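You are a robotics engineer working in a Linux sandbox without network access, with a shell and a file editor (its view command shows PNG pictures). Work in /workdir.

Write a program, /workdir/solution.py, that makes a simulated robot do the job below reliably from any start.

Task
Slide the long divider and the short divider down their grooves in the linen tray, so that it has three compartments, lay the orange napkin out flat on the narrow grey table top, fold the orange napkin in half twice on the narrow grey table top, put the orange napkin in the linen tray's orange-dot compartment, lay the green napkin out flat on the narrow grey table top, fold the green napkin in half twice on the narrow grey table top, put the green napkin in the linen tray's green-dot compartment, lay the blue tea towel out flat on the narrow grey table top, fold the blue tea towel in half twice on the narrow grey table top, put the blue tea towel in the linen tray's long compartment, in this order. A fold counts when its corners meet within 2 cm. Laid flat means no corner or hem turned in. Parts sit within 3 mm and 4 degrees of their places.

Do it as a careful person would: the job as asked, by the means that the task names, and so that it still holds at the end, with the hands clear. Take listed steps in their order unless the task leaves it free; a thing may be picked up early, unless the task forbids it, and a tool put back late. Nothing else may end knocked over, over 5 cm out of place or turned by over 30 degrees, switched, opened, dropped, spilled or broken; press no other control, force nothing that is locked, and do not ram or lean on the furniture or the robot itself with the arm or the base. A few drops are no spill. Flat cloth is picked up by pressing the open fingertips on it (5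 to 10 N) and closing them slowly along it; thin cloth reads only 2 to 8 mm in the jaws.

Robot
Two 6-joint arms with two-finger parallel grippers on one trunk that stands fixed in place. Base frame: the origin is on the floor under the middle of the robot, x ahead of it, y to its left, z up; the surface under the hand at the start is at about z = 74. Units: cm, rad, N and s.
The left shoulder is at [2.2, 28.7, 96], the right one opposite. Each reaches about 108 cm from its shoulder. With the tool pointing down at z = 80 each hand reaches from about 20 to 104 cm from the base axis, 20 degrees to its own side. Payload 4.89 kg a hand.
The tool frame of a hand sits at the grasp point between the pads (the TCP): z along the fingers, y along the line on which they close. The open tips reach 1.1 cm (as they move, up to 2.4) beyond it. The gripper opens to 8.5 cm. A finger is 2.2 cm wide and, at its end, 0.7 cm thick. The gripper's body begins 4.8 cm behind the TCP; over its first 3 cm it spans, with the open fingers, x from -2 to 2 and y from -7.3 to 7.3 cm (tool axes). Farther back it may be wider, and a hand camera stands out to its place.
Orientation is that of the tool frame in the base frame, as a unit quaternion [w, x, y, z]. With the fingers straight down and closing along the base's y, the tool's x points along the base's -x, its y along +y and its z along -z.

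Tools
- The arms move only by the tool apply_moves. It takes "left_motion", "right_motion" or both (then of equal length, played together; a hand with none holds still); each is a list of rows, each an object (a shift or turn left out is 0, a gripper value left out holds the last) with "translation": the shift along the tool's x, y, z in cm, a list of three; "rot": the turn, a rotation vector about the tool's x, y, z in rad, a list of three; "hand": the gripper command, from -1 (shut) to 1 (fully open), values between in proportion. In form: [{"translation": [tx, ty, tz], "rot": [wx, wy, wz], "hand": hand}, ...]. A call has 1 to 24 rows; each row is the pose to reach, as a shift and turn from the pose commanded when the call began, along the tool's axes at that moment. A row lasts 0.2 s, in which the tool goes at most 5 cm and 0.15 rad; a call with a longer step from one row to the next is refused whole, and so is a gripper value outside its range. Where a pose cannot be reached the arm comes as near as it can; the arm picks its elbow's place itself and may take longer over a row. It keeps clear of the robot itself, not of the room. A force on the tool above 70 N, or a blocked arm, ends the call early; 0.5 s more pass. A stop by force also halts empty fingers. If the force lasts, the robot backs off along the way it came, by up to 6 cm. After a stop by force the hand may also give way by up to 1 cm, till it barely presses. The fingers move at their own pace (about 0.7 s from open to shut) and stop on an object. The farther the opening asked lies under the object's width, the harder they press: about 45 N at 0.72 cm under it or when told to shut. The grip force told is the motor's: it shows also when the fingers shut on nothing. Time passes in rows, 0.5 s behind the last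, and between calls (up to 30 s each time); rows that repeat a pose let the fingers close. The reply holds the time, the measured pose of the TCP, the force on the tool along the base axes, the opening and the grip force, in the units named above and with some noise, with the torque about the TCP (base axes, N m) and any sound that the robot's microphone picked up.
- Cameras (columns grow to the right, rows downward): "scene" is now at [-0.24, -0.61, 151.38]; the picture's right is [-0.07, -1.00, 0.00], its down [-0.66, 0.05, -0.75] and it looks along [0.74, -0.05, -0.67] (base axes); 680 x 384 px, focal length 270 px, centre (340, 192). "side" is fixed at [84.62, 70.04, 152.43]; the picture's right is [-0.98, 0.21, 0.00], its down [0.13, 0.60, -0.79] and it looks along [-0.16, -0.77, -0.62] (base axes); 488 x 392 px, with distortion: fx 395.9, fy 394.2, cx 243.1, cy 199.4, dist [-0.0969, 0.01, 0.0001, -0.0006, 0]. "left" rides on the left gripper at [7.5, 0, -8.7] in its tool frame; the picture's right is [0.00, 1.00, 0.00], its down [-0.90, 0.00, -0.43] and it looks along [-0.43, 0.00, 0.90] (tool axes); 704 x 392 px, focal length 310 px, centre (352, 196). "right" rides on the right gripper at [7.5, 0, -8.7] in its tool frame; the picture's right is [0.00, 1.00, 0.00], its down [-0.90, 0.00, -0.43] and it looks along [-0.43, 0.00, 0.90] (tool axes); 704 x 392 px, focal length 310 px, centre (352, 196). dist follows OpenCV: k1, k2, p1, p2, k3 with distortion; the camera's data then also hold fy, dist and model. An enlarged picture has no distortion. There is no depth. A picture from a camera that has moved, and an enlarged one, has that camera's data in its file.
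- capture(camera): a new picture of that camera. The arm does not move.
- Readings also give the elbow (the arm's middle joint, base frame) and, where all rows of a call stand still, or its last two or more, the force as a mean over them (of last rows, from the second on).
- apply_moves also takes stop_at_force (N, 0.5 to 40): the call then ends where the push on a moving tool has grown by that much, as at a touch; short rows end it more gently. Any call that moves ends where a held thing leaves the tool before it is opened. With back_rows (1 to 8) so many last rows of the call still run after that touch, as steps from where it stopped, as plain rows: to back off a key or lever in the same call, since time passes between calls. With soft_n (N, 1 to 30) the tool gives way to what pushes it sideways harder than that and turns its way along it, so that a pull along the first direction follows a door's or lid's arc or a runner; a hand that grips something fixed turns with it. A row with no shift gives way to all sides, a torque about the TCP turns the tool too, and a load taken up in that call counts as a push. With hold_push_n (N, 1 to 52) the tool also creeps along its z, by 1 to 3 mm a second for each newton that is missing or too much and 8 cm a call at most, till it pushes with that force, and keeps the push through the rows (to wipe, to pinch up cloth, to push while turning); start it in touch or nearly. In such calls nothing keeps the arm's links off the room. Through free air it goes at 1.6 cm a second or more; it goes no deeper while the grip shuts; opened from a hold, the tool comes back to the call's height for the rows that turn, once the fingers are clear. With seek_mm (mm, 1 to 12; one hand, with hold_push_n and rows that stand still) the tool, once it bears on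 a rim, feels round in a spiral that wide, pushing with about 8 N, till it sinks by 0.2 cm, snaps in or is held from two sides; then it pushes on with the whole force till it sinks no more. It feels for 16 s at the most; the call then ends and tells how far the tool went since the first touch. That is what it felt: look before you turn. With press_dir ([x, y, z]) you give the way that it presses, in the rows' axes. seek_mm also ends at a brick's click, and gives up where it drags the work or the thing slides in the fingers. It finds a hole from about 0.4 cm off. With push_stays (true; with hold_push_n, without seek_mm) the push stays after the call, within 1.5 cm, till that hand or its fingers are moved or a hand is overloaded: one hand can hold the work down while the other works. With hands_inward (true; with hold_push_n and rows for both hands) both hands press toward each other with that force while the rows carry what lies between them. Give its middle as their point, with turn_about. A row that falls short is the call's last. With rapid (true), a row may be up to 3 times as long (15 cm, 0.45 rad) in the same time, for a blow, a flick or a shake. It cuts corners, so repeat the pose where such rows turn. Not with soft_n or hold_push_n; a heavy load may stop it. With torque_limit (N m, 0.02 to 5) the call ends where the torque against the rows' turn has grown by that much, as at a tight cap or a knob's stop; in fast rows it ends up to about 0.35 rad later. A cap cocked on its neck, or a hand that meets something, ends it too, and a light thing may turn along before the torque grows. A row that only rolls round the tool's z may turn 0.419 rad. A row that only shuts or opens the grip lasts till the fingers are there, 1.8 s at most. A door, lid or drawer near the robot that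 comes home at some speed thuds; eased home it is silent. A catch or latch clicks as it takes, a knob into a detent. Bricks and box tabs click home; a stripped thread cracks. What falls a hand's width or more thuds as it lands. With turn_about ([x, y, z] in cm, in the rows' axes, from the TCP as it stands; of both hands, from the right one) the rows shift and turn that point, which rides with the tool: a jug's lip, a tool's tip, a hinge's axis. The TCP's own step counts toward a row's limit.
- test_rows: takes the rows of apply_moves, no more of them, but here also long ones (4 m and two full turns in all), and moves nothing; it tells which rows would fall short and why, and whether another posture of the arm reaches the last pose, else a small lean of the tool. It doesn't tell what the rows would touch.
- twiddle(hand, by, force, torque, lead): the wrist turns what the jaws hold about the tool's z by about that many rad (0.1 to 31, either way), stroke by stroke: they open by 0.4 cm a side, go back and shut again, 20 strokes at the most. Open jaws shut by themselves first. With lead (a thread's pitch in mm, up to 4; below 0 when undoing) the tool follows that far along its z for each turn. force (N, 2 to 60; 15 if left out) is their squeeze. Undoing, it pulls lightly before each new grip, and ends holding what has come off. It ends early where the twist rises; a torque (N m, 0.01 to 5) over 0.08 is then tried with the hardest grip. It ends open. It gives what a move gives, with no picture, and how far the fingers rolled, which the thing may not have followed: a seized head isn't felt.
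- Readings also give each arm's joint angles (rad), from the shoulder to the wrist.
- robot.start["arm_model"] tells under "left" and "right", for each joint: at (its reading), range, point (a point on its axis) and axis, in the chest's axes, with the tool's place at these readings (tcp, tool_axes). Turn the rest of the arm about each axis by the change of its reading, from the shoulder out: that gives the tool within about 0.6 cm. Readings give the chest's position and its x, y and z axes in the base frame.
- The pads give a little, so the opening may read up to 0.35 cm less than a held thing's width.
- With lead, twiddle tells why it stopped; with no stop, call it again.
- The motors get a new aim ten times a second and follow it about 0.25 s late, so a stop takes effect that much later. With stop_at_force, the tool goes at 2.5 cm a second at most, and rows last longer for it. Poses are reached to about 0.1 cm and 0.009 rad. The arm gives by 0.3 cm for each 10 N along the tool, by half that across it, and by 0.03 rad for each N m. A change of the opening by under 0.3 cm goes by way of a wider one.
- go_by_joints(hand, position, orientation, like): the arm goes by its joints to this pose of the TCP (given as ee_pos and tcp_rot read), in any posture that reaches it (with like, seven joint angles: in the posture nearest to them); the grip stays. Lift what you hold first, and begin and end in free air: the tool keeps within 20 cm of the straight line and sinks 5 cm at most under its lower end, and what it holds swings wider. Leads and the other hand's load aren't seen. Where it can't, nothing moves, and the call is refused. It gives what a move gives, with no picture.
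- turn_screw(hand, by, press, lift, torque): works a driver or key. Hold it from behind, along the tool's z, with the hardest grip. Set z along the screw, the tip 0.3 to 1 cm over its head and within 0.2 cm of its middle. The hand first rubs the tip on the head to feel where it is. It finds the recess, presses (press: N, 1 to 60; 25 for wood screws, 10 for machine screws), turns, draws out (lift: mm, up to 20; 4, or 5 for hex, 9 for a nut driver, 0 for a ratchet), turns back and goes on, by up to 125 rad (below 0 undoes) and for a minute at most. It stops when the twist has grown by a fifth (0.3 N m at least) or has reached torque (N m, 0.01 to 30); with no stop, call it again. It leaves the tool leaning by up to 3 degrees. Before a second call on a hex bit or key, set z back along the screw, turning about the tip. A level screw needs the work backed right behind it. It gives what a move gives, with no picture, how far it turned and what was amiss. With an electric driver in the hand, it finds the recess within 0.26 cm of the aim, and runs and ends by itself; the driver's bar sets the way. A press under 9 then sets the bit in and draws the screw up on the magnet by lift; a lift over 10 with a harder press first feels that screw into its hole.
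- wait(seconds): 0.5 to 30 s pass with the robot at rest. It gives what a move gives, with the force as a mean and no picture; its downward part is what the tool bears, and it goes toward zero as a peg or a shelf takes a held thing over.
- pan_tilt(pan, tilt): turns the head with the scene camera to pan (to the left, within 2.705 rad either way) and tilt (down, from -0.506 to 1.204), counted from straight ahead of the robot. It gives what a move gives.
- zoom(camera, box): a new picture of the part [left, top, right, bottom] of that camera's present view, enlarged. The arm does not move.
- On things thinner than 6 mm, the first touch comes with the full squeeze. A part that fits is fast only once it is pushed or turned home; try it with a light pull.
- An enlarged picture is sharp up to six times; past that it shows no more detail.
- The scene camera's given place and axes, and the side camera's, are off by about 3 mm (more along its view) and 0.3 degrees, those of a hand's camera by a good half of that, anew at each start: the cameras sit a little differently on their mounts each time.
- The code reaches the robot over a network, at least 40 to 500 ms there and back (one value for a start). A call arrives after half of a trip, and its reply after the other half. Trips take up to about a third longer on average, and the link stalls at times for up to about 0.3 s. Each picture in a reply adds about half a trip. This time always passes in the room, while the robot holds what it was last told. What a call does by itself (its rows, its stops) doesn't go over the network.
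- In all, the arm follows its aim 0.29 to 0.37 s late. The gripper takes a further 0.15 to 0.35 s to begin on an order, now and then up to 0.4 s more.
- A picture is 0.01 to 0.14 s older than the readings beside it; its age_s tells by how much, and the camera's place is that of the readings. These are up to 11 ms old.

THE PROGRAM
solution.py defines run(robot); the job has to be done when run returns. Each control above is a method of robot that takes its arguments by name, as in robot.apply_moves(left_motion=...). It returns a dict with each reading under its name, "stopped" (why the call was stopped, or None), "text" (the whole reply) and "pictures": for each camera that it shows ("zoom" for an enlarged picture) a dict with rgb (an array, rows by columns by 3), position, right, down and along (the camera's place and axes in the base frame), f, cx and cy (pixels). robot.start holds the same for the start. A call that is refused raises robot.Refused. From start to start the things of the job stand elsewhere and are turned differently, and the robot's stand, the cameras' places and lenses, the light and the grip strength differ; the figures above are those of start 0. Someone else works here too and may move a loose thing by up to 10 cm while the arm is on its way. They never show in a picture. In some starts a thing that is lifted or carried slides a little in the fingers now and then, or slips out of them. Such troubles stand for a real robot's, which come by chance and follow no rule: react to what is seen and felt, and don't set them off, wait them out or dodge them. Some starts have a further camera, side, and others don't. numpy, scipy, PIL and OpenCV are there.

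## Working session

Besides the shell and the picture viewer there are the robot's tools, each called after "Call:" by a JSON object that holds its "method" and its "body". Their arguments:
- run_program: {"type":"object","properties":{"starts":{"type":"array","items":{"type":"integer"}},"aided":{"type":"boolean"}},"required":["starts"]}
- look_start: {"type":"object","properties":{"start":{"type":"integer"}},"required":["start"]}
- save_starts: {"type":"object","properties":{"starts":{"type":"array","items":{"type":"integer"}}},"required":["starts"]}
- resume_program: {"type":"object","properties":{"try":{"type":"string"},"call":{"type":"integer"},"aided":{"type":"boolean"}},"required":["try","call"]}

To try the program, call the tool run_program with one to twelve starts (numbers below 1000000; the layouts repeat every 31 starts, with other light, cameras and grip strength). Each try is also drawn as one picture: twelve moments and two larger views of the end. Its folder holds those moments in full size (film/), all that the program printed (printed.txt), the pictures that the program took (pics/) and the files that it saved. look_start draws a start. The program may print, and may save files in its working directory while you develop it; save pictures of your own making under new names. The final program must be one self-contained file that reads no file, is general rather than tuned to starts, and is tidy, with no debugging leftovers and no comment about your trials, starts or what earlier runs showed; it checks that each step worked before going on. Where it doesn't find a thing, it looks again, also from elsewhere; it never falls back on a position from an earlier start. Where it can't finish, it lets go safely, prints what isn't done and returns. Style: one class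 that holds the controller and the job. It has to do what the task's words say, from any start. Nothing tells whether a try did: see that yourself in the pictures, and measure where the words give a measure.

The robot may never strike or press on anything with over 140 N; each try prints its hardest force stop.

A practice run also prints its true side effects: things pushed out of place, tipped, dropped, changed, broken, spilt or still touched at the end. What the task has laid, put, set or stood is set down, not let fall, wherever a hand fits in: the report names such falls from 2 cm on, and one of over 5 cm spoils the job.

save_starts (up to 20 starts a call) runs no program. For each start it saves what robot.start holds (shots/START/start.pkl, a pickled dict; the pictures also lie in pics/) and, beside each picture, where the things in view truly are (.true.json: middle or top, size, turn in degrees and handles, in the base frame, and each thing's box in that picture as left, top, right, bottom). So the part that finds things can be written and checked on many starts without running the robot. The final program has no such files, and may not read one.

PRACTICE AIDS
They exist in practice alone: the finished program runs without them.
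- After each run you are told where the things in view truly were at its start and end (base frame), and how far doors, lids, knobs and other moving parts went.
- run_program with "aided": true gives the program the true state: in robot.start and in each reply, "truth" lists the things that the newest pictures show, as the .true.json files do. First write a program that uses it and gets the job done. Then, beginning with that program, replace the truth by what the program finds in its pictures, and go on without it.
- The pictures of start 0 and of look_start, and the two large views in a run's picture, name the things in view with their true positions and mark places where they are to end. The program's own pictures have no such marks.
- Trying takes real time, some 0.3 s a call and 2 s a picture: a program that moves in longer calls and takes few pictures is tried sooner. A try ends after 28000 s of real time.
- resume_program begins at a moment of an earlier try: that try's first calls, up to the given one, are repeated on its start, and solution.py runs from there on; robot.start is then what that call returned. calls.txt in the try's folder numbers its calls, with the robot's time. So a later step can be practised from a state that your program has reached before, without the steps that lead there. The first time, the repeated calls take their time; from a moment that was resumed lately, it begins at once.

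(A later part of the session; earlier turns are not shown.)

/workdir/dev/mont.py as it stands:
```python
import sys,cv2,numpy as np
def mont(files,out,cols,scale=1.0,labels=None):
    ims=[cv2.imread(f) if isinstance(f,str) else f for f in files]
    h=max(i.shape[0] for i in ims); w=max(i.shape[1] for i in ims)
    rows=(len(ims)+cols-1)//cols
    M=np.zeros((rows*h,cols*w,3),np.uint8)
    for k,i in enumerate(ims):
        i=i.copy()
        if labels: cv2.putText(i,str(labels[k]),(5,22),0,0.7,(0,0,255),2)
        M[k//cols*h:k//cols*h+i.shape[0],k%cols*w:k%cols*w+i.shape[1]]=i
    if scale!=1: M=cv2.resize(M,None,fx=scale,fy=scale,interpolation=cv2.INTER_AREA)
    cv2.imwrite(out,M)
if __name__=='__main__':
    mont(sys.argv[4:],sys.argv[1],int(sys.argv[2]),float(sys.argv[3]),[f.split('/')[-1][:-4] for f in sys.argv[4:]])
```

Call:
{"method": "run_program", "body": {"starts": [0,3,6,7,8,9,10,12,14,24], "aided": true}}

```text
start 0: the program ran to its end; ended at 30 s after 24 calls; force stops 0; side effects: none; picture: runs/006_start0/film.png
truly, at the start (base frame, cm): linen tray middle [81.7, -57.0, 76.5], turned -89.0 degrees; long divider middle [66.7, -13.8, 76.9], turned 1.0 degrees; short divider middle [70.4, -13.7, 76.9], turned 1.0 degrees; orange napkin middle [85.6, -17.9, 76.0]; narrow grey table top top [83.3, -27.0, 74.0], turned -90.0 degrees; linen tray's orange-dot compartment top [90.5, -47.4, 74.6], turned -89.0 degrees; green napkin middle [74.5, 22.8, 75.8]; linen tray's green-dot compartment top [72.6, -47.7, 74.6], turned -89.0 degrees; blue tea towel middle [88.2, 5.3, 76.0]; linen tray's long compartment top [81.9, -66.1, 74.6], turned -89.0 degrees; divider stand middle [68.7, -13.7, 74.8], turned 1.0 degrees
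truly, at the end (base frame, cm): linen tray middle [81.7, -57.0, 76.5], turned -89.0 degrees; long divider middle [66.7, -13.8, 76.9], turned 1.0 degrees; short divider middle [70.4, -13.7, 76.9], turned 1.0 degrees; orange napkin middle [85.6, -17.9, 76.0]; narrow grey table top top [83.3, -27.0, 74.0], turned -90.0 degrees; linen tray's orange-dot compartment top [90.5, -47.4, 74.6], turned -89.0 degrees; green napkin middle [74.5, 22.8, 75.8]; linen tray's green-dot compartment top [72.6, -47.7, 74.6], turned -89.0 degrees; blue tea towel middle [88.2, 5.3, 76.0]; linen tray's long compartment top [81.9, -66.1, 74.6], turned -89.0 degrees; divider stand middle [68.7, -13.7, 74.8], turned 1.0 degrees

start 3: the program ran to its end; ended at 31 s after 24 calls; force stops 0; side effects: none; picture: runs/006_start3/film.png
truly, at the start (base frame, cm): linen tray middle [82.7, -62.4, 76.5], turned 81.0 degrees; long divider middle [70.4, -7.8, 76.9], turned -5.0 degrees; short divider middle [74.1, -8.1, 76.9], turned -5.0 degrees; orange napkin middle [82.8, -18.2, 76.0]; narrow grey table top top [83.3, -27.0, 74.0], turned -90.0 degrees; linen tray's orange-dot compartment top [72.4, -70.3, 74.6], turned 81.0 degrees; green napkin middle [74.5, 22.8, 75.8]; linen tray's green-dot compartment top [90.1, -73.1, 74.6], turned 81.0 degrees; blue tea towel middle [88.2, 5.3, 76.0]; linen tray's long compartment top [84.1, -53.4, 74.6], turned 81.0 degrees; divider stand middle [72.4, -8.0, 74.8], turned -5.0 degrees
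truly, at the end (base frame, cm): linen tray middle [82.7, -62.4, 76.5], turned 81.0 degrees; long divider middle [70.4, -7.8, 76.9], turned -5.0 degrees; short divider middle [74.1, -8.1, 76.9], turned -5.0 degrees; orange napkin middle [82.8, -18.2, 76.0]; narrow grey table top top [83.3, -27.0, 74.0], turned -90.0 degrees; linen tray's orange-dot compartment top [72.4, -70.3, 74.6], turned 81.0 degrees; green napkin middle [74.5, 22.8, 75.8]; linen tray's green-dot compartment top [90.1, -73.1, 74.6], turned 81.0 degrees; blue tea towel middle [88.2, 5.3, 76.0]; linen tray's long compartment top [84.1, -53.4, 74.6], turned 81.0 degrees; divider stand middle [72.4, -8.0, 74.8], turned -5.0 degrees

start 6: the program ran to its end; ended at 44 s after 24 calls; force stops 0; side effects: none; picture: runs/006_start6/film.png
truly, at the start (base frame, cm): linen tray middle [84.8, -63.9, 76.5], turned -99.0 degrees; long divider middle [70.0, -11.7, 76.9], turned 8.0 degrees; short divider middle [73.6, -11.2, 76.9], turned 8.0 degrees; orange napkin middle [83.1, -22.5, 75.9]; narrow grey table top top [83.3, -32.0, 74.0], turned -90.0 degrees; linen tray's orange-dot compartment top [95.2, -56.0, 74.6], turned -99.0 degrees; green napkin middle [74.5, 17.8, 75.8]; linen tray's green-dot compartment top [77.5, -53.1, 74.6], turned -99.0 degrees; blue tea towel middle [88.2, 0.3, 76.0]; linen tray's long compartment top [83.3, -72.8, 74.6], turned -99.0 degrees; divider stand middle [71.9, -11.4, 74.8], turned 8.0 degrees
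truly, at the end (base frame, cm): linen tray middle [84.8, -63.9, 76.5], turned -99.0 degrees; long divider middle [70.0, -11.7, 76.9], turned 8.0 degrees; short divider middle [73.6, -11.2, 76.9], turned 8.0 degrees; orange napkin middle [83.1, -22.5, 75.9]; narrow grey table top top [83.3, -32.0, 74.0], turned -90.0 degrees; linen tray's orange-dot compartment top [95.2, -56.0, 74.6], turned -99.0 degrees; green napkin middle [74.5, 17.8, 75.8]; linen tray's green-dot compartment top [77.5, -53.1, 74.6], turned -99.0 degrees; blue tea towel middle [88.2, 0.3, 76.0]; linen tray's long compartment top [83.3, -72.8, 74.6], turned -99.0 degrees; divider stand middle [71.9, -11.4, 74.8], turned 8.0 degrees

start 7: the program ran to its end; ended at 40 s after 24 calls; force stops 0; side effects: none; picture: runs/006_start7/film.png
truly, at the start (base frame, cm): linen tray middle [81.9, -59.8, 76.5], turned -86.0 degrees; long divider middle [69.3, -10.2, 76.9], turned -4.0 degrees; short divider middle [73.0, -10.4, 76.9], turned -4.0 degrees; orange napkin middle [80.6, -20.8, 75.9]; narrow grey table top top [83.3, -27.0, 74.0], turned -90.0 degrees; linen tray's orange-dot compartment top [90.1, -49.8, 74.6], turned -86.0 degrees; green napkin middle [74.5, 22.8, 75.8]; linen tray's green-dot compartment top [72.3, -51.0, 74.6], turned -86.0 degrees; blue tea towel middle [88.2, 5.3, 76.0]; linen tray's long compartment top [82.5, -68.9, 74.6], turned -86.0 degrees; divider stand middle [71.3, -10.3, 74.8], turned -4.0 degrees; door middle [5.0, -97.2, 99.9], turned to 0.0 degrees (shut 0.0, open 100.0)
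truly, at the end (base frame, cm): linen tray middle [81.9, -59.8, 76.5], turned -86.0 degrees; long divider middle [69.3, -10.2, 76.9], turned -4.0 degrees; short divider middle [73.0, -10.4, 76.9], turned -4.0 degrees; orange napkin middle [80.6, -20.8, 75.9]; narrow grey table top top [83.3, -27.0, 74.0], turned -90.0 degrees; linen tray's orange-dot compartment top [90.1, -49.8, 74.6], turned -86.0 degrees; green napkin middle [74.5, 22.8, 75.8]; linen tray's green-dot compartment top [72.3, -51.0, 74.6], turned -86.0 degrees; blue tea towel middle [88.2, 5.3, 76.0]; linen tray's long compartment top [82.5, -68.9, 74.6], turned -86.0 degrees; divider stand middle [71.3, -10.3, 74.8], turned -4.0 degrees
truly, parts that move: door turns from 0 (shut) to 100 (open) degrees: 0 at the start, 0 to 0 on the way, 0 at the end

start 8: the program ran to its end; ended at 36 s after 24 calls; force stops 0; side effects: none; picture: runs/006_start8/film.png
truly, at the start (base frame, cm): linen tray middle [81.3, -58.1, 76.5], turned -91.0 degrees; long divider middle [67.2, -8.1, 76.9], turned 15.0 degrees; short divider middle [70.8, -7.2, 76.9], turned 15.0 degrees; orange napkin middle [87.3, -16.0, 76.0]; narrow grey table top top [83.3, -27.0, 74.0], turned -90.0 degrees; linen tray's orange-dot compartment top [90.4, -48.8, 74.6], turned -91.0 degrees; green napkin middle [74.5, 22.8, 75.8]; linen tray's green-dot compartment top [72.5, -48.6, 74.6], turned -91.0 degrees; blue tea towel middle [88.2, 5.3, 76.0]; linen tray's long compartment top [81.2, -67.2, 74.6], turned -91.0 degrees; divider stand middle [69.1, -7.6, 74.8], turned 15.0 degrees
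truly, at the end (base frame, cm): linen tray middle [81.3, -58.1, 76.5], turned -91.0 degrees; long divider middle [67.2, -8.1, 76.9], turned 15.0 degrees; short divider middle [70.8, -7.2, 76.9], turned 15.0 degrees; orange napkin middle [87.3, -16.0, 76.0]; narrow grey table top top [83.3, -27.0, 74.0], turned -90.0 degrees; linen tray's orange-dot compartment top [90.4, -48.8, 74.6], turned -91.0 degrees; green napkin middle [74.5, 22.8, 75.8]; linen tray's green-dot compartment top [72.5, -48.6, 74.6], turned -91.0 degrees; blue tea towel middle [88.2, 5.3, 76.0]; linen tray's long compartment top [81.2, -67.2, 74.6], turned -91.0 degrees; divider stand middle [69.1, -7.6, 74.8], turned 15.0 degrees

start 9: the program ran to its end; ended at 33 s after 24 calls; force stops 0; side effects: none; picture: runs/006_start9/film.png
truly, at the start (base frame, cm): linen tray middle [82.6, -56.0, 76.5], turned -90.0 degrees; long divider middle [61.2, -33.3, 76.4], turned -3.0 degrees; short divider middle [68.4, -16.0, 76.9], turned 0.0 degrees; orange napkin middle [83.7, -21.7, 76.1]; narrow grey table top top [83.3, -27.0, 74.0], turned -90.0 degrees; linen tray's orange-dot compartment top [91.5, -46.5, 74.6], turned -90.0 degrees; green napkin middle [74.5, 22.8, 75.8]; linen tray's green-dot compartment top [73.6, -46.5, 74.6], turned -90.0 degrees; blue tea towel middle [88.2, 5.3, 76.0]; linen tray's long compartment top [82.6, -65.0, 74.6], turned -90.0 degrees; door middle [5.0, -97.2, 99.9], turned to 0.0 degrees (shut 0.0, open 100.0); divider stand middle [66.7, -16.0, 74.8], turned 0.0 degrees
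truly, at the end (base frame, cm): linen tray middle [82.6, -56.0, 76.5], turned -90.0 degrees; long divider middle [61.2, -33.3, 76.4], turned -3.0 degrees; short divider middle [68.4, -16.0, 76.9], turned 0.0 degrees; orange napkin middle [83.7, -21.7, 76.1]; narrow grey table top top [83.3, -27.0, 74.0], turned -90.0 degrees; linen tray's orange-dot compartment top [91.5, -46.5, 74.6], turned -90.0 degrees; green napkin middle [74.5, 22.8, 75.8]; linen tray's green-dot compartment top [73.6, -46.5, 74.6], turned -90.0 degrees; blue tea towel middle [88.2, 5.3, 76.0]; linen tray's long compartment top [82.6, -65.0, 74.6], turned -90.0 degrees; divider stand middle [66.7, -16.0, 74.8], turned 0.0 degrees
truly, parts that move: door turns from 0 (shut) to 100 (open) degrees: 0 at the start, 0 to 0 on the way, 0 at the end

start 10: the program ran to its end; ended at 30 s after 24 calls; force stops 0; side effects: none; picture: runs/006_start10/film.png
truly, at the start (base frame, cm): linen tray middle [83.2, -55.7, 76.5], turned 92.0 degrees; long divider middle [65.7, -9.3, 76.9], turned -3.0 degrees; short divider middle [69.4, -9.5, 76.9], turned -3.0 degrees; orange napkin middle [87.9, -16.7, 75.9]; narrow grey table top top [83.3, -27.0, 74.0], turned -90.0 degrees; linen tray's orange-dot compartment top [74.6, -65.5, 74.6], turned 92.0 degrees; green napkin middle [74.5, 22.8, 75.8]; linen tray's green-dot compartment top [92.5, -64.8, 74.6], turned 92.0 degrees; blue tea towel middle [88.2, 5.3, 76.0]; linen tray's long compartment top [82.8, -46.7, 74.6], turned 92.0 degrees; divider stand middle [67.7, -9.4, 74.8], turned -3.0 degrees
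truly, at the end (base frame, cm): linen tray middle [83.2, -55.7, 76.5], turned 92.0 degrees; long divider middle [65.7, -9.3, 76.9], turned -3.0 degrees; short divider middle [69.4, -9.5, 76.9], turned -3.0 degrees; orange napkin middle [87.9, -16.7, 75.9]; narrow grey table top top [83.3, -27.0, 74.0], turned -90.0 degrees; linen tray's orange-dot compartment top [74.6, -65.5, 74.6], turned 92.0 degrees; green napkin middle [74.5, 22.8, 75.8]; linen tray's green-dot compartment top [92.5, -64.8, 74.6], turned 92.0 degrees; blue tea towel middle [88.2, 5.3, 76.0]; linen tray's long compartment top [82.8, -46.7, 74.6], turned 92.0 degrees; divider stand middle [67.7, -9.4, 74.8], turned -3.0 degrees

start 12: the program ran to its end; ended at 40 s after 24 calls; force stops 0; side effects: none; picture: runs/006_start12/film.png
truly, at the start (base frame, cm): linen tray middle [84.5, -72.0, 76.5], turned -80.0 degrees; long divider middle [67.1, -21.0, 76.9], turned -5.0 degrees; short divider middle [70.8, -21.4, 76.9], turned -5.0 degrees; orange napkin middle [89.3, -28.2, 75.9]; narrow grey table top top [83.3, -37.0, 74.0], turned -90.0 degrees; linen tray's orange-dot compartment top [91.7, -61.1, 74.6], turned -80.0 degrees; green napkin middle [74.5, 12.8, 75.8]; linen tray's green-dot compartment top [74.1, -64.2, 74.6], turned -80.0 degrees; blue tea towel middle [88.2, -4.7, 76.0]; linen tray's long compartment top [86.1, -80.9, 74.6], turned -80.0 degrees; divider stand middle [69.1, -21.2, 74.8], turned -5.0 degrees
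truly, at the end (base frame, cm): linen tray middle [84.5, -72.0, 76.5], turned -80.0 degrees; long divider middle [67.1, -21.0, 76.9], turned -5.0 degrees; short divider middle [70.8, -21.4, 76.9], turned -5.0 degrees; orange napkin middle [89.3, -28.2, 75.9]; narrow grey table top top [83.3, -37.0, 74.0], turned -90.0 degrees; linen tray's orange-dot compartment top [91.7, -61.1, 74.6], turned -80.0 degrees; green napkin middle [74.5, 12.8, 75.8]; linen tray's green-dot compartment top [74.1, -64.2, 74.6], turned -80.0 degrees; blue tea towel middle [88.2, -4.7, 76.0]; linen tray's long compartment top [86.1, -80.9, 74.6], turned -80.0 degrees; divider stand middle [69.1, -21.2, 74.8], turned -5.0 degrees

start 14: the program ran to its end; ended at 33 s after 24 calls; force stops 0; side effects: none; picture: runs/006_start14/film.png
truly, at the start (base frame, cm): linen tray middle [83.1, -60.2, 76.5], turned -174.0 degrees; long divider middle [66.5, -19.1, 76.9], turned -7.0 degrees; short divider middle [70.2, -19.6, 76.9], turned -7.0 degrees; orange napkin middle [82.4, -20.7, 75.9]; narrow grey table top top [83.3, -27.0, 74.0], turned -90.0 degrees; linen tray's orange-dot compartment top [93.4, -68.1, 74.6], turned -174.0 degrees; green napkin middle [74.5, 22.8, 75.8]; linen tray's green-dot compartment top [91.7, -50.3, 74.6], turned -174.0 degrees; blue tea towel middle [88.2, 5.3, 76.0]; linen tray's long compartment top [74.1, -61.1, 74.6], turned -174.0 degrees; divider stand middle [68.5, -19.4, 74.8], turned -7.0 degrees
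truly, at the end (base frame, cm): linen tray middle [83.1, -60.2, 76.5], turned -174.0 degrees; long divider middle [66.5, -19.1, 76.9], turned -7.0 degrees; short divider middle [70.2, -19.6, 76.9], turned -7.0 degrees; orange napkin middle [82.4, -20.7, 75.9]; narrow grey table top top [83.3, -27.0, 74.0], turned -90.0 degrees; linen tray's orange-dot compartment top [93.4, -68.1, 74.6], turned -174.0 degrees; green napkin middle [74.5, 22.8, 75.8]; linen tray's green-dot compartment top [91.7, -50.3, 74.6], turned -174.0 degrees; blue tea towel middle [88.2, 5.3, 76.0]; linen tray's long compartment top [74.1, -61.1, 74.6], turned -174.0 degrees; divider stand middle [68.5, -19.4, 74.8], turned -7.0 degrees

start 24: the program crashed; ended at 6 s after 5 calls; force stops 0; side effects: none; picture: runs/006_start24/film.png
truly, at the start (base frame, cm): linen tray middle [80.9, -72.8, 76.5], turned -90.0 degrees; long divider middle [64.1, -32.9, 76.9], turned 0.0 degrees; short divider middle [67.8, -33.0, 76.9], turned 0.0 degrees; orange napkin middle [86.5, -28.1, 76.0]; narrow grey table top top [83.3, -37.0, 74.0], turned -90.0 degrees; linen tray's orange-dot compartment top [89.7, -63.3, 74.6], turned -90.0 degrees; green napkin middle [74.5, 12.8, 75.8]; linen tray's green-dot compartment top [71.8, -63.5, 74.6], turned -90.0 degrees; blue tea towel middle [88.2, -4.7, 76.0]; linen tray's long compartment top [80.9, -81.9, 74.6], turned -90.0 degrees; door middle [5.0, -107.2, 99.9], turned to 0.0 degrees (shut 0.0, open 100.0)
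truly, at the end (base frame, cm): linen tray middle [80.9, -72.8, 76.5], turned -90.0 degrees; long divider middle [64.1, -32.9, 76.9], turned 0.0 degrees; short divider middle [67.8, -33.0, 76.9], turned 0.0 degrees; orange napkin middle [86.5, -28.1, 76.0]; narrow grey table top top [83.3, -37.0, 74.0], turned -90.0 degrees; linen tray's orange-dot compartment top [89.7, -63.3, 74.6], turned -90.0 degrees; green napkin middle [74.5, 12.8, 75.8]; linen tray's green-dot compartment top [71.8, -63.5, 74.6], turned -90.0 degrees; blue tea towel middle [88.2, -4.7, 76.0]; linen tray's long compartment top [80.9, -81.9, 74.6], turned -90.0 degrees
truly, parts that move: door turns from 0 (shut) to 100 (open) degrees: 0 at the start, 0 to 0 on the way, 0 at the end
Traceback (most recent call last):
  File "solution.py", line 398, in run
    s=b.T['divider stand']; sp=np.array([*s['centre'][:2],np.radians(s['yaw'])])
      ~~~^^^^^^^^^^^^^^^^^
KeyError: 'divider stand'
```

```bash
cd /workdir; cat runs/006_*/log.txt; python3 dev/mont.py dev/m1.png 3 0.9 runs/006_start7/p0{04,05,06,07,08,09,10,11,12,13,14,15}*.png
```

```text
(no output)
```

View /workdir/dev/m1.png

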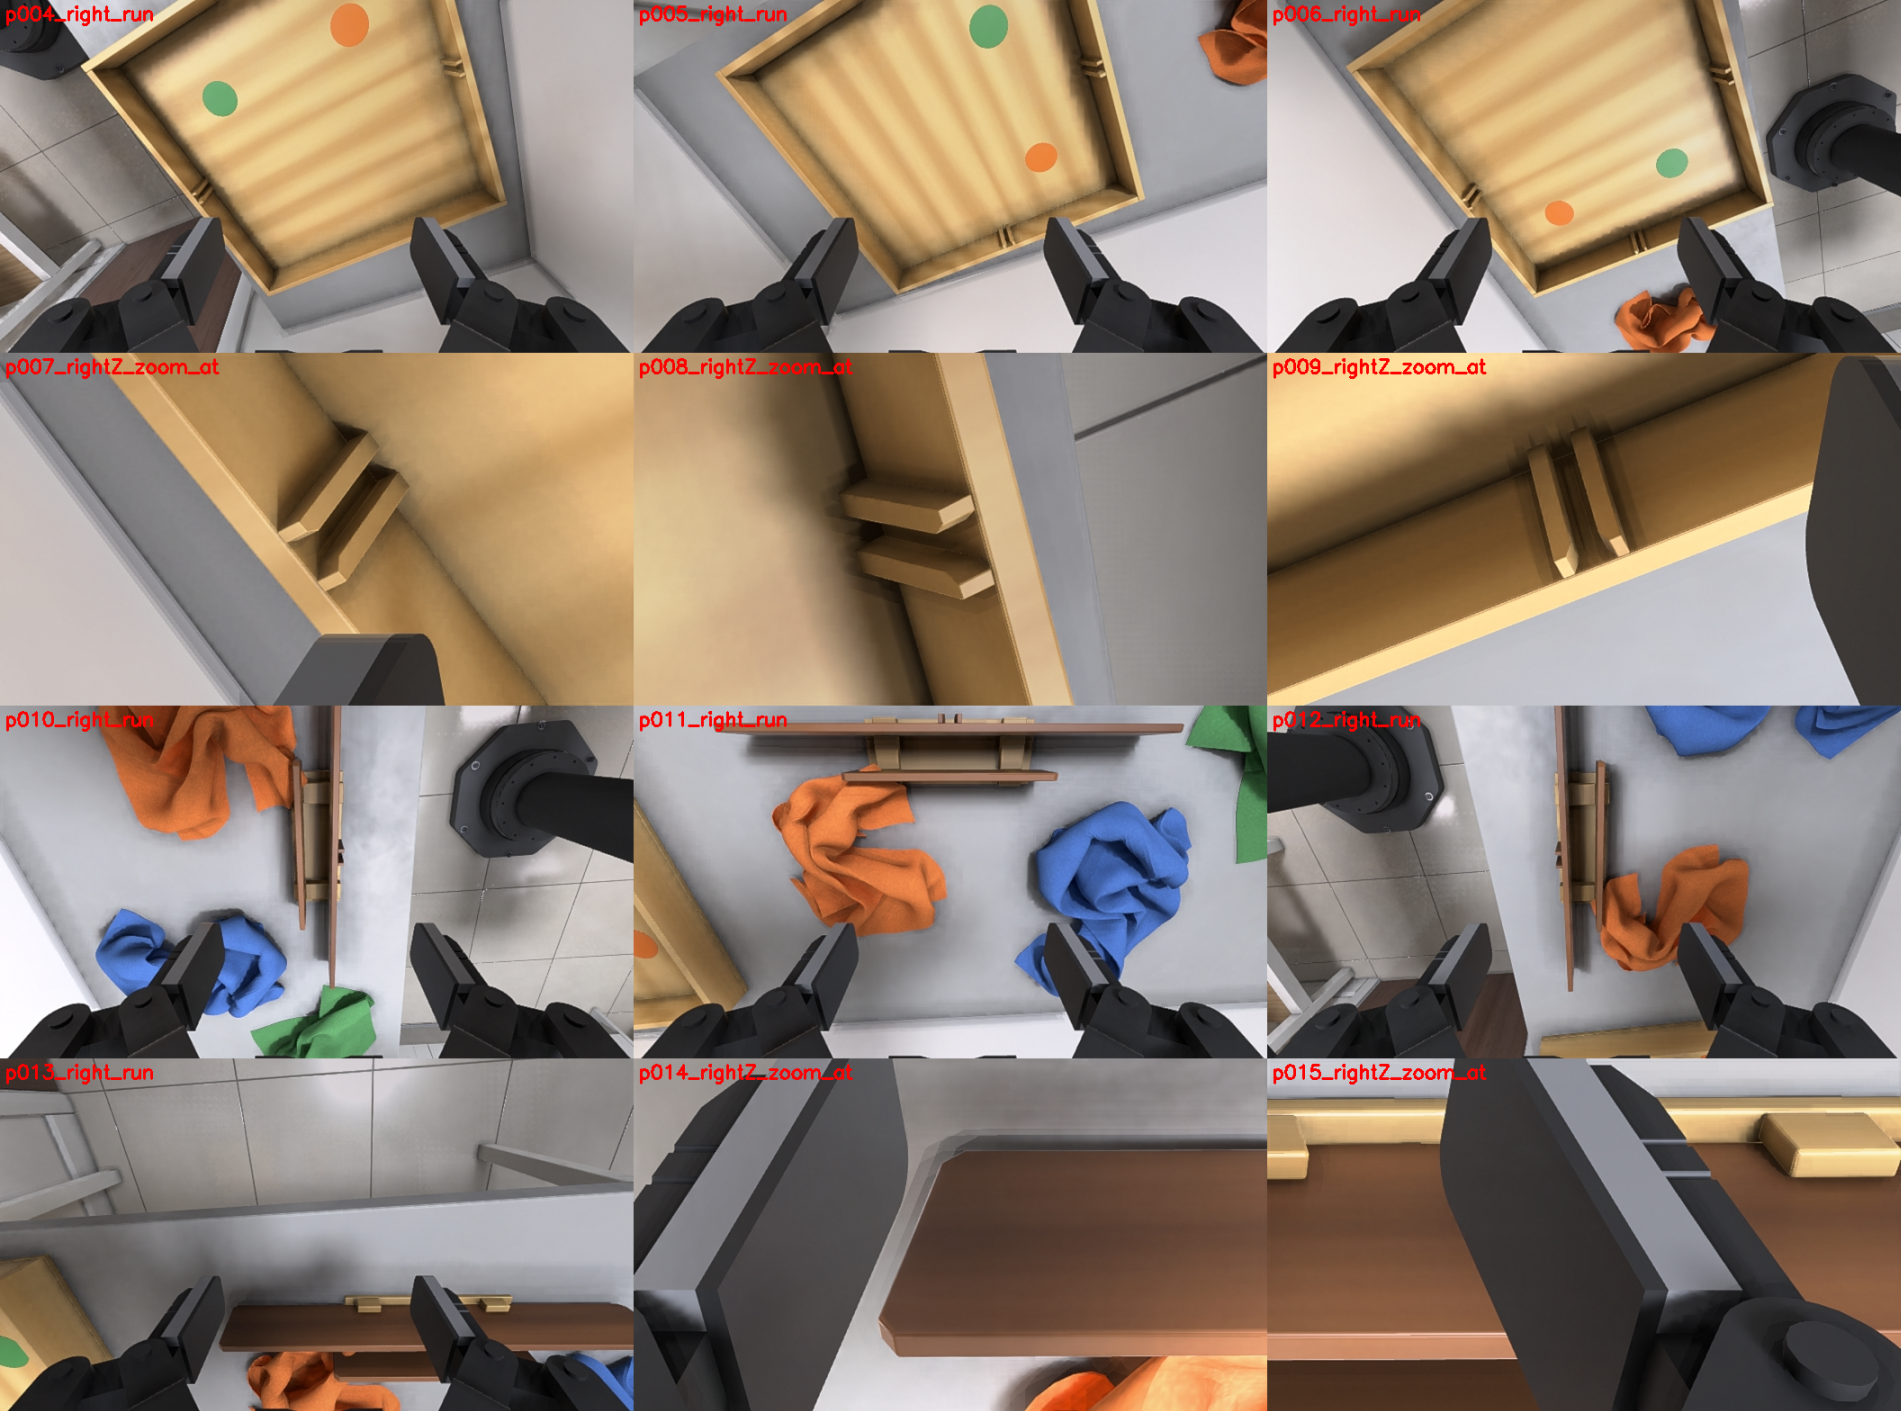

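```bash
cd /workdir && ls && wc -l src/*.py && cat src/a_head.py src/a_view.py
```

```text
dev
pics
runs
shots
solution.py
src
start0
  169 src/a_head.py
   47 src/a_view.py
  127 src/b_motion.py
   68 src/base0.py
  141 src/base1.py
   24 src/e1.py
   32 src/e2.py
   74 src/e3.py
   19 src/e4.py
   47 src/z_dev.py
  748 total
"""Fits the dividers into the linen tray, then flattens, folds and stows three cloths.

Lengths are in cm and angles in rad, in the robot's base frame. A hand's pose is the array
[x, y, z, yaw, lean_x, lean_y]: the place of the shut finger tips, the turn about the vertical,
and the way and angle by which the fingers lean from straight down.
"""
from collections import namedtuple
from itertools import combinations

import cv2
import numpy as np
from scipy import ndimage
from scipy.optimize import least_squares
from scipy.spatial.transform import Rotation

HANDS = ("left", "right")
SIDE = {"left": 1, "right": -1}
OTHER = {"left": "right", "right": "left"}

TABLE_Z = 74.0
TIP = 2.4                     # from the TCP to the shut finger tips
OPEN = 8.5
TOOL_DOWN = np.diag([-1.0, 1.0, -1.0])
CAMERA_AT = np.array([7.5, 0.0, -8.7])
ARM_BASE = {hand: np.array([6.0, 42.0 * SIDE[hand], 96.0]) for hand in HANDS}
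UPPER_ARM, FOREARM, WRIST_OFFSET, WRIST_LINK, HAND_LENGTH = 42.5, 39.2, 13.4, 10.0, 26.6
MAX_STRETCH = 79.5            # from the shoulder to the end of the forearm
MAX_ROLL = 2.85               # of the last joint


class Trouble(Exception):
    """A step did not work out."""


# ---------------------------------------------------------------- geometry

def wrap(angle, period=2 * np.pi):
    return (angle + period / 2) % period - period / 2


def norm(vector):
    return np.linalg.norm(vector, axis=-1)


def unit(vector):
    vector = np.asarray(vector, float)
    return vector / np.maximum(norm(vector), 1e-9)[..., None]


def heading(angle):
    return np.array([np.cos(angle), np.sin(angle)])


def bearing(vector):
    return np.arctan2(vector[..., 1], vector[..., 0])


def cross2(a, b):
    return a[..., 0] * b[..., 1] - a[..., 1] * b[..., 0]


def at_height(points, z):
    points = np.asarray(points, float)[..., :2]
    return np.concatenate([points, np.broadcast_to(z, points.shape[:-1])[..., None]], -1)


def placed(place, points):
    """Points given in the frame of a thing at place = (x, y, yaw), in the base frame."""
    points = np.array(points, float)
    c, s = heading(place[2])
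    points[..., :2] = points[..., :2] @ np.array([[c, s], [-s, c]]) + place[:2]
    return points


def rectangle(length, width):
    return np.array([[1, 1], [-1, 1], [-1, -1], [1, -1]]) * [length / 2, width / 2]


def pose(xy, z, yaw=0.0, lean=(0.0, 0.0)):
    return np.array([xy[0], xy[1], z, yaw, lean[0], lean[1]], float)


def shifted(poses, dx=0.0, dy=0.0, dz=0.0):
    return poses + np.array([dx, dy, dz, 0, 0, 0])


def tool_axes(poses):
    """Rotation matrices of the tool frame."""
    poses = np.asarray(poses, float)
    zero = np.zeros_like(poses[..., 0])
    lean = Rotation.from_rotvec(np.stack([poses[..., 5], -poses[..., 4], zero], -1))
    turn = Rotation.from_rotvec(np.stack([zero, zero, poses[..., 3]], -1))
    return (lean * turn).as_matrix() @ TOOL_DOWN


def pose_of(hand, tcp, axes):
    """The pose of a hand whose tool frame has this origin and these axes."""
    along = axes[:, 2]
    lean = unit(along[:2]) * np.arctan2(norm(along[:2]), -along[2])
    turn = Rotation.from_rotvec([-lean[1], lean[0], 0]).as_matrix() @ axes @ TOOL_DOWN
    tips = tcp + TIP * along
    outward = arm_bearing(hand, tips - HAND_LENGTH * along)
    return pose(tips, tips[2], outward + wrap(bearing(turn[:, 0]) - outward), lean)


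def arm_bearing(hand, wrist):
    """The direction of the upright plane in which the arm lies with its wrist there."""
    offset = np.asarray(wrist)[..., :2] - ARM_BASE[hand][:2]
    return bearing(offset) + SIDE[hand] * np.arcsin(np.minimum(1, WRIST_OFFSET / norm(offset)))


Arm = namedtuple("Arm", "axes wrist link outward sideways stretch roll")


def arm_at(hand, poses):
    """How the arm stands at these poses."""
    axes = tool_axes(poses)
    wrist = poses[..., :3] - HAND_LENGTH * axes[..., 2]
    angle = arm_bearing(hand, wrist)
    outward = at_height(np.moveaxis(heading(angle), 0, -1), 0.0)
    sideways = np.cross([0, 0, 1], outward)
    link = unit(np.cross(axes[..., 2], sideways))
    end = wrist - WRIST_LINK * link - ARM_BASE[hand]
    stretch = np.hypot((end * outward).sum(-1), end[..., 2])
    roll = np.arctan2((link * axes[..., 1]).sum(-1), -(link * axes[..., 0]).sum(-1))
    rough = poses[..., 3] - angle
    return Arm(axes, wrist, link, outward, sideways * SIDE[hand], stretch, rough + wrap(roll - rough))


def within_reach(hand, poses):
    """These poses, with the fingers leaning outward wherever the arm would fall short."""
    poses = np.array(poses, float)
    for _ in range(12):
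        excess = np.maximum(arm_at(hand, poses).stretch - MAX_STRETCH, 0)
        if np.all(excess < 0.1):
            break
        away = unit(poses[..., :2] - ARM_BASE[hand][:2])
        poses[..., 4:] += away * np.minimum(excess / 25, 0.2)[..., None]
    return poses


def arm_spheres(hand, poses, gap):
    """Centres and radii of spheres that cover the hand, the wrist and the forearm."""
    arm = arm_at(hand, poses)
    parts = [(7.5, 0, -11.1, 2.7), (4.5, 0, -14, 2.0), (0, 0, -11.5, 3.8), (0, 0, -15.5, 4.2),
             (0, 0, -20, 4.3), (0, 0, -25, 5.5), (0, 0, -29, 5.5)]
    for side in (1, -1):
        parts += [(0, side * (gap / 2 + 0.4), -1.3, 1.2), (0, side * (gap / 2 + 1.2), -4.5, 1.5),
                  (0, side * (4.4 + 0.11 * gap), -9, 2.1)]
    parts = np.array(parts)
    centres = poses[..., None, :3] + parts[:, :3] @ np.swapaxes(arm.axes, -1, -2)
    joint = arm.wrist - WRIST_LINK * arm.link
    end = joint + WRIST_OFFSET * arm.sideways
    span = unit(end - ARM_BASE[hand])
    upward = np.cross(span, arm.sideways * SIDE[hand])
    bend = np.arccos(np.clip((arm.stretch ** 2 + FOREARM ** 2 - UPPER_ARM ** 2)
                             / (2 * arm.stretch * FOREARM), -1, 1))[..., None]
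    to_elbow = np.sin(bend) * upward - np.cos(bend) * span
    links = [joint + 4 * arm.link, joint - 2 * arm.link, (joint + end) / 2, end]
    links += [end + k * to_elbow for k in (7, 14, 21, 28)]
    return (np.concatenate([centres, np.stack(links, -2)], -2),
            np.concatenate([parts[:, 3], [5.5] * 4, [4.8] * 4]))


def arm_clearance(left, right, gap=OPEN):
    """The least distance between the two arms at these poses."""
    (a, a_radii), (b, b_radii) = arm_spheres("left", left, gap), arm_spheres("right", right, gap)
    return (norm(a[..., None, :] - b[..., None, :, :]) - a_radii[:, None] - b_radii).min((-1, -2))


# ---------------------------------------------------------------- pictures

def white_balance(rgb):
    """Channel gains that turn the nearly grey parts of a picture grey."""
    pixels = rgb[::3, ::3].reshape(-1, 3).astype(np.float32)
    pixels = pixels[(pixels.min(1) > 50) & (pixels.max(1) < 235)]
    gains = np.ones(3, np.float32)
    for limit in (0.3, 0.12):
        greys = pixels * gains
        greys = greys[greys.min(1) > (1 - limit) * greys.max(1)]
        if len(greys) > 100:
            gains /= np.median(greys / greys.mean(1, keepdims=True), 0)
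    return gains


class View:
    """A picture with its camera. `mount` corrects the camera's place (a shift and a turn)."""

    def __init__(self, picture, white, mount):
        self.rgb = picture["rgb"].astype(np.float32) * white / 255
        self.hue, self.saturation, self.value = cv2.split(cv2.cvtColor(self.rgb, cv2.COLOR_RGB2HSV))
        self.focal = picture["f"]
        self.centre = np.array([picture["cx"], picture["cy"]]) - 0.5
        self.told_position = np.array(picture["position"], float)
        self.told_axes = np.array([picture[k] for k in ("right", "down", "along")], float).T
        self.correct(mount)

    def correct(self, mount):
        self.position = self.told_position + self.told_axes @ mount[:3]
        self.axes = self.told_axes @ Rotation.from_rotvec(mount[3:]).as_matrix()

    def project(self, points):
        local = (np.asarray(points) - self.position) @ self.axes
        return self.centre + self.focal * local[..., :2] / np.maximum(local[..., 2:], 1e-3)

    def rays(self, pixels):
        return unit(at_height((np.asarray(pixels) - self.centre) / self.focal, 1.0) @ self.axes.T)

    def on_plane(self, pixels, z):
        rays = self.rays(pixels)
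        return self.position[:2] + rays[..., :2] * (z - self.position[2]) / np.minimum(rays[..., 2:], -1e-3)

    def sample(self, image, pixels, outside=0.0):
        coordinates = np.moveaxis(np.asarray(pixels)[..., ::-1], -1, 0)
        return ndimage.map_coordinates(np.asarray(image, np.float32), coordinates, order=1, cval=outside)
```

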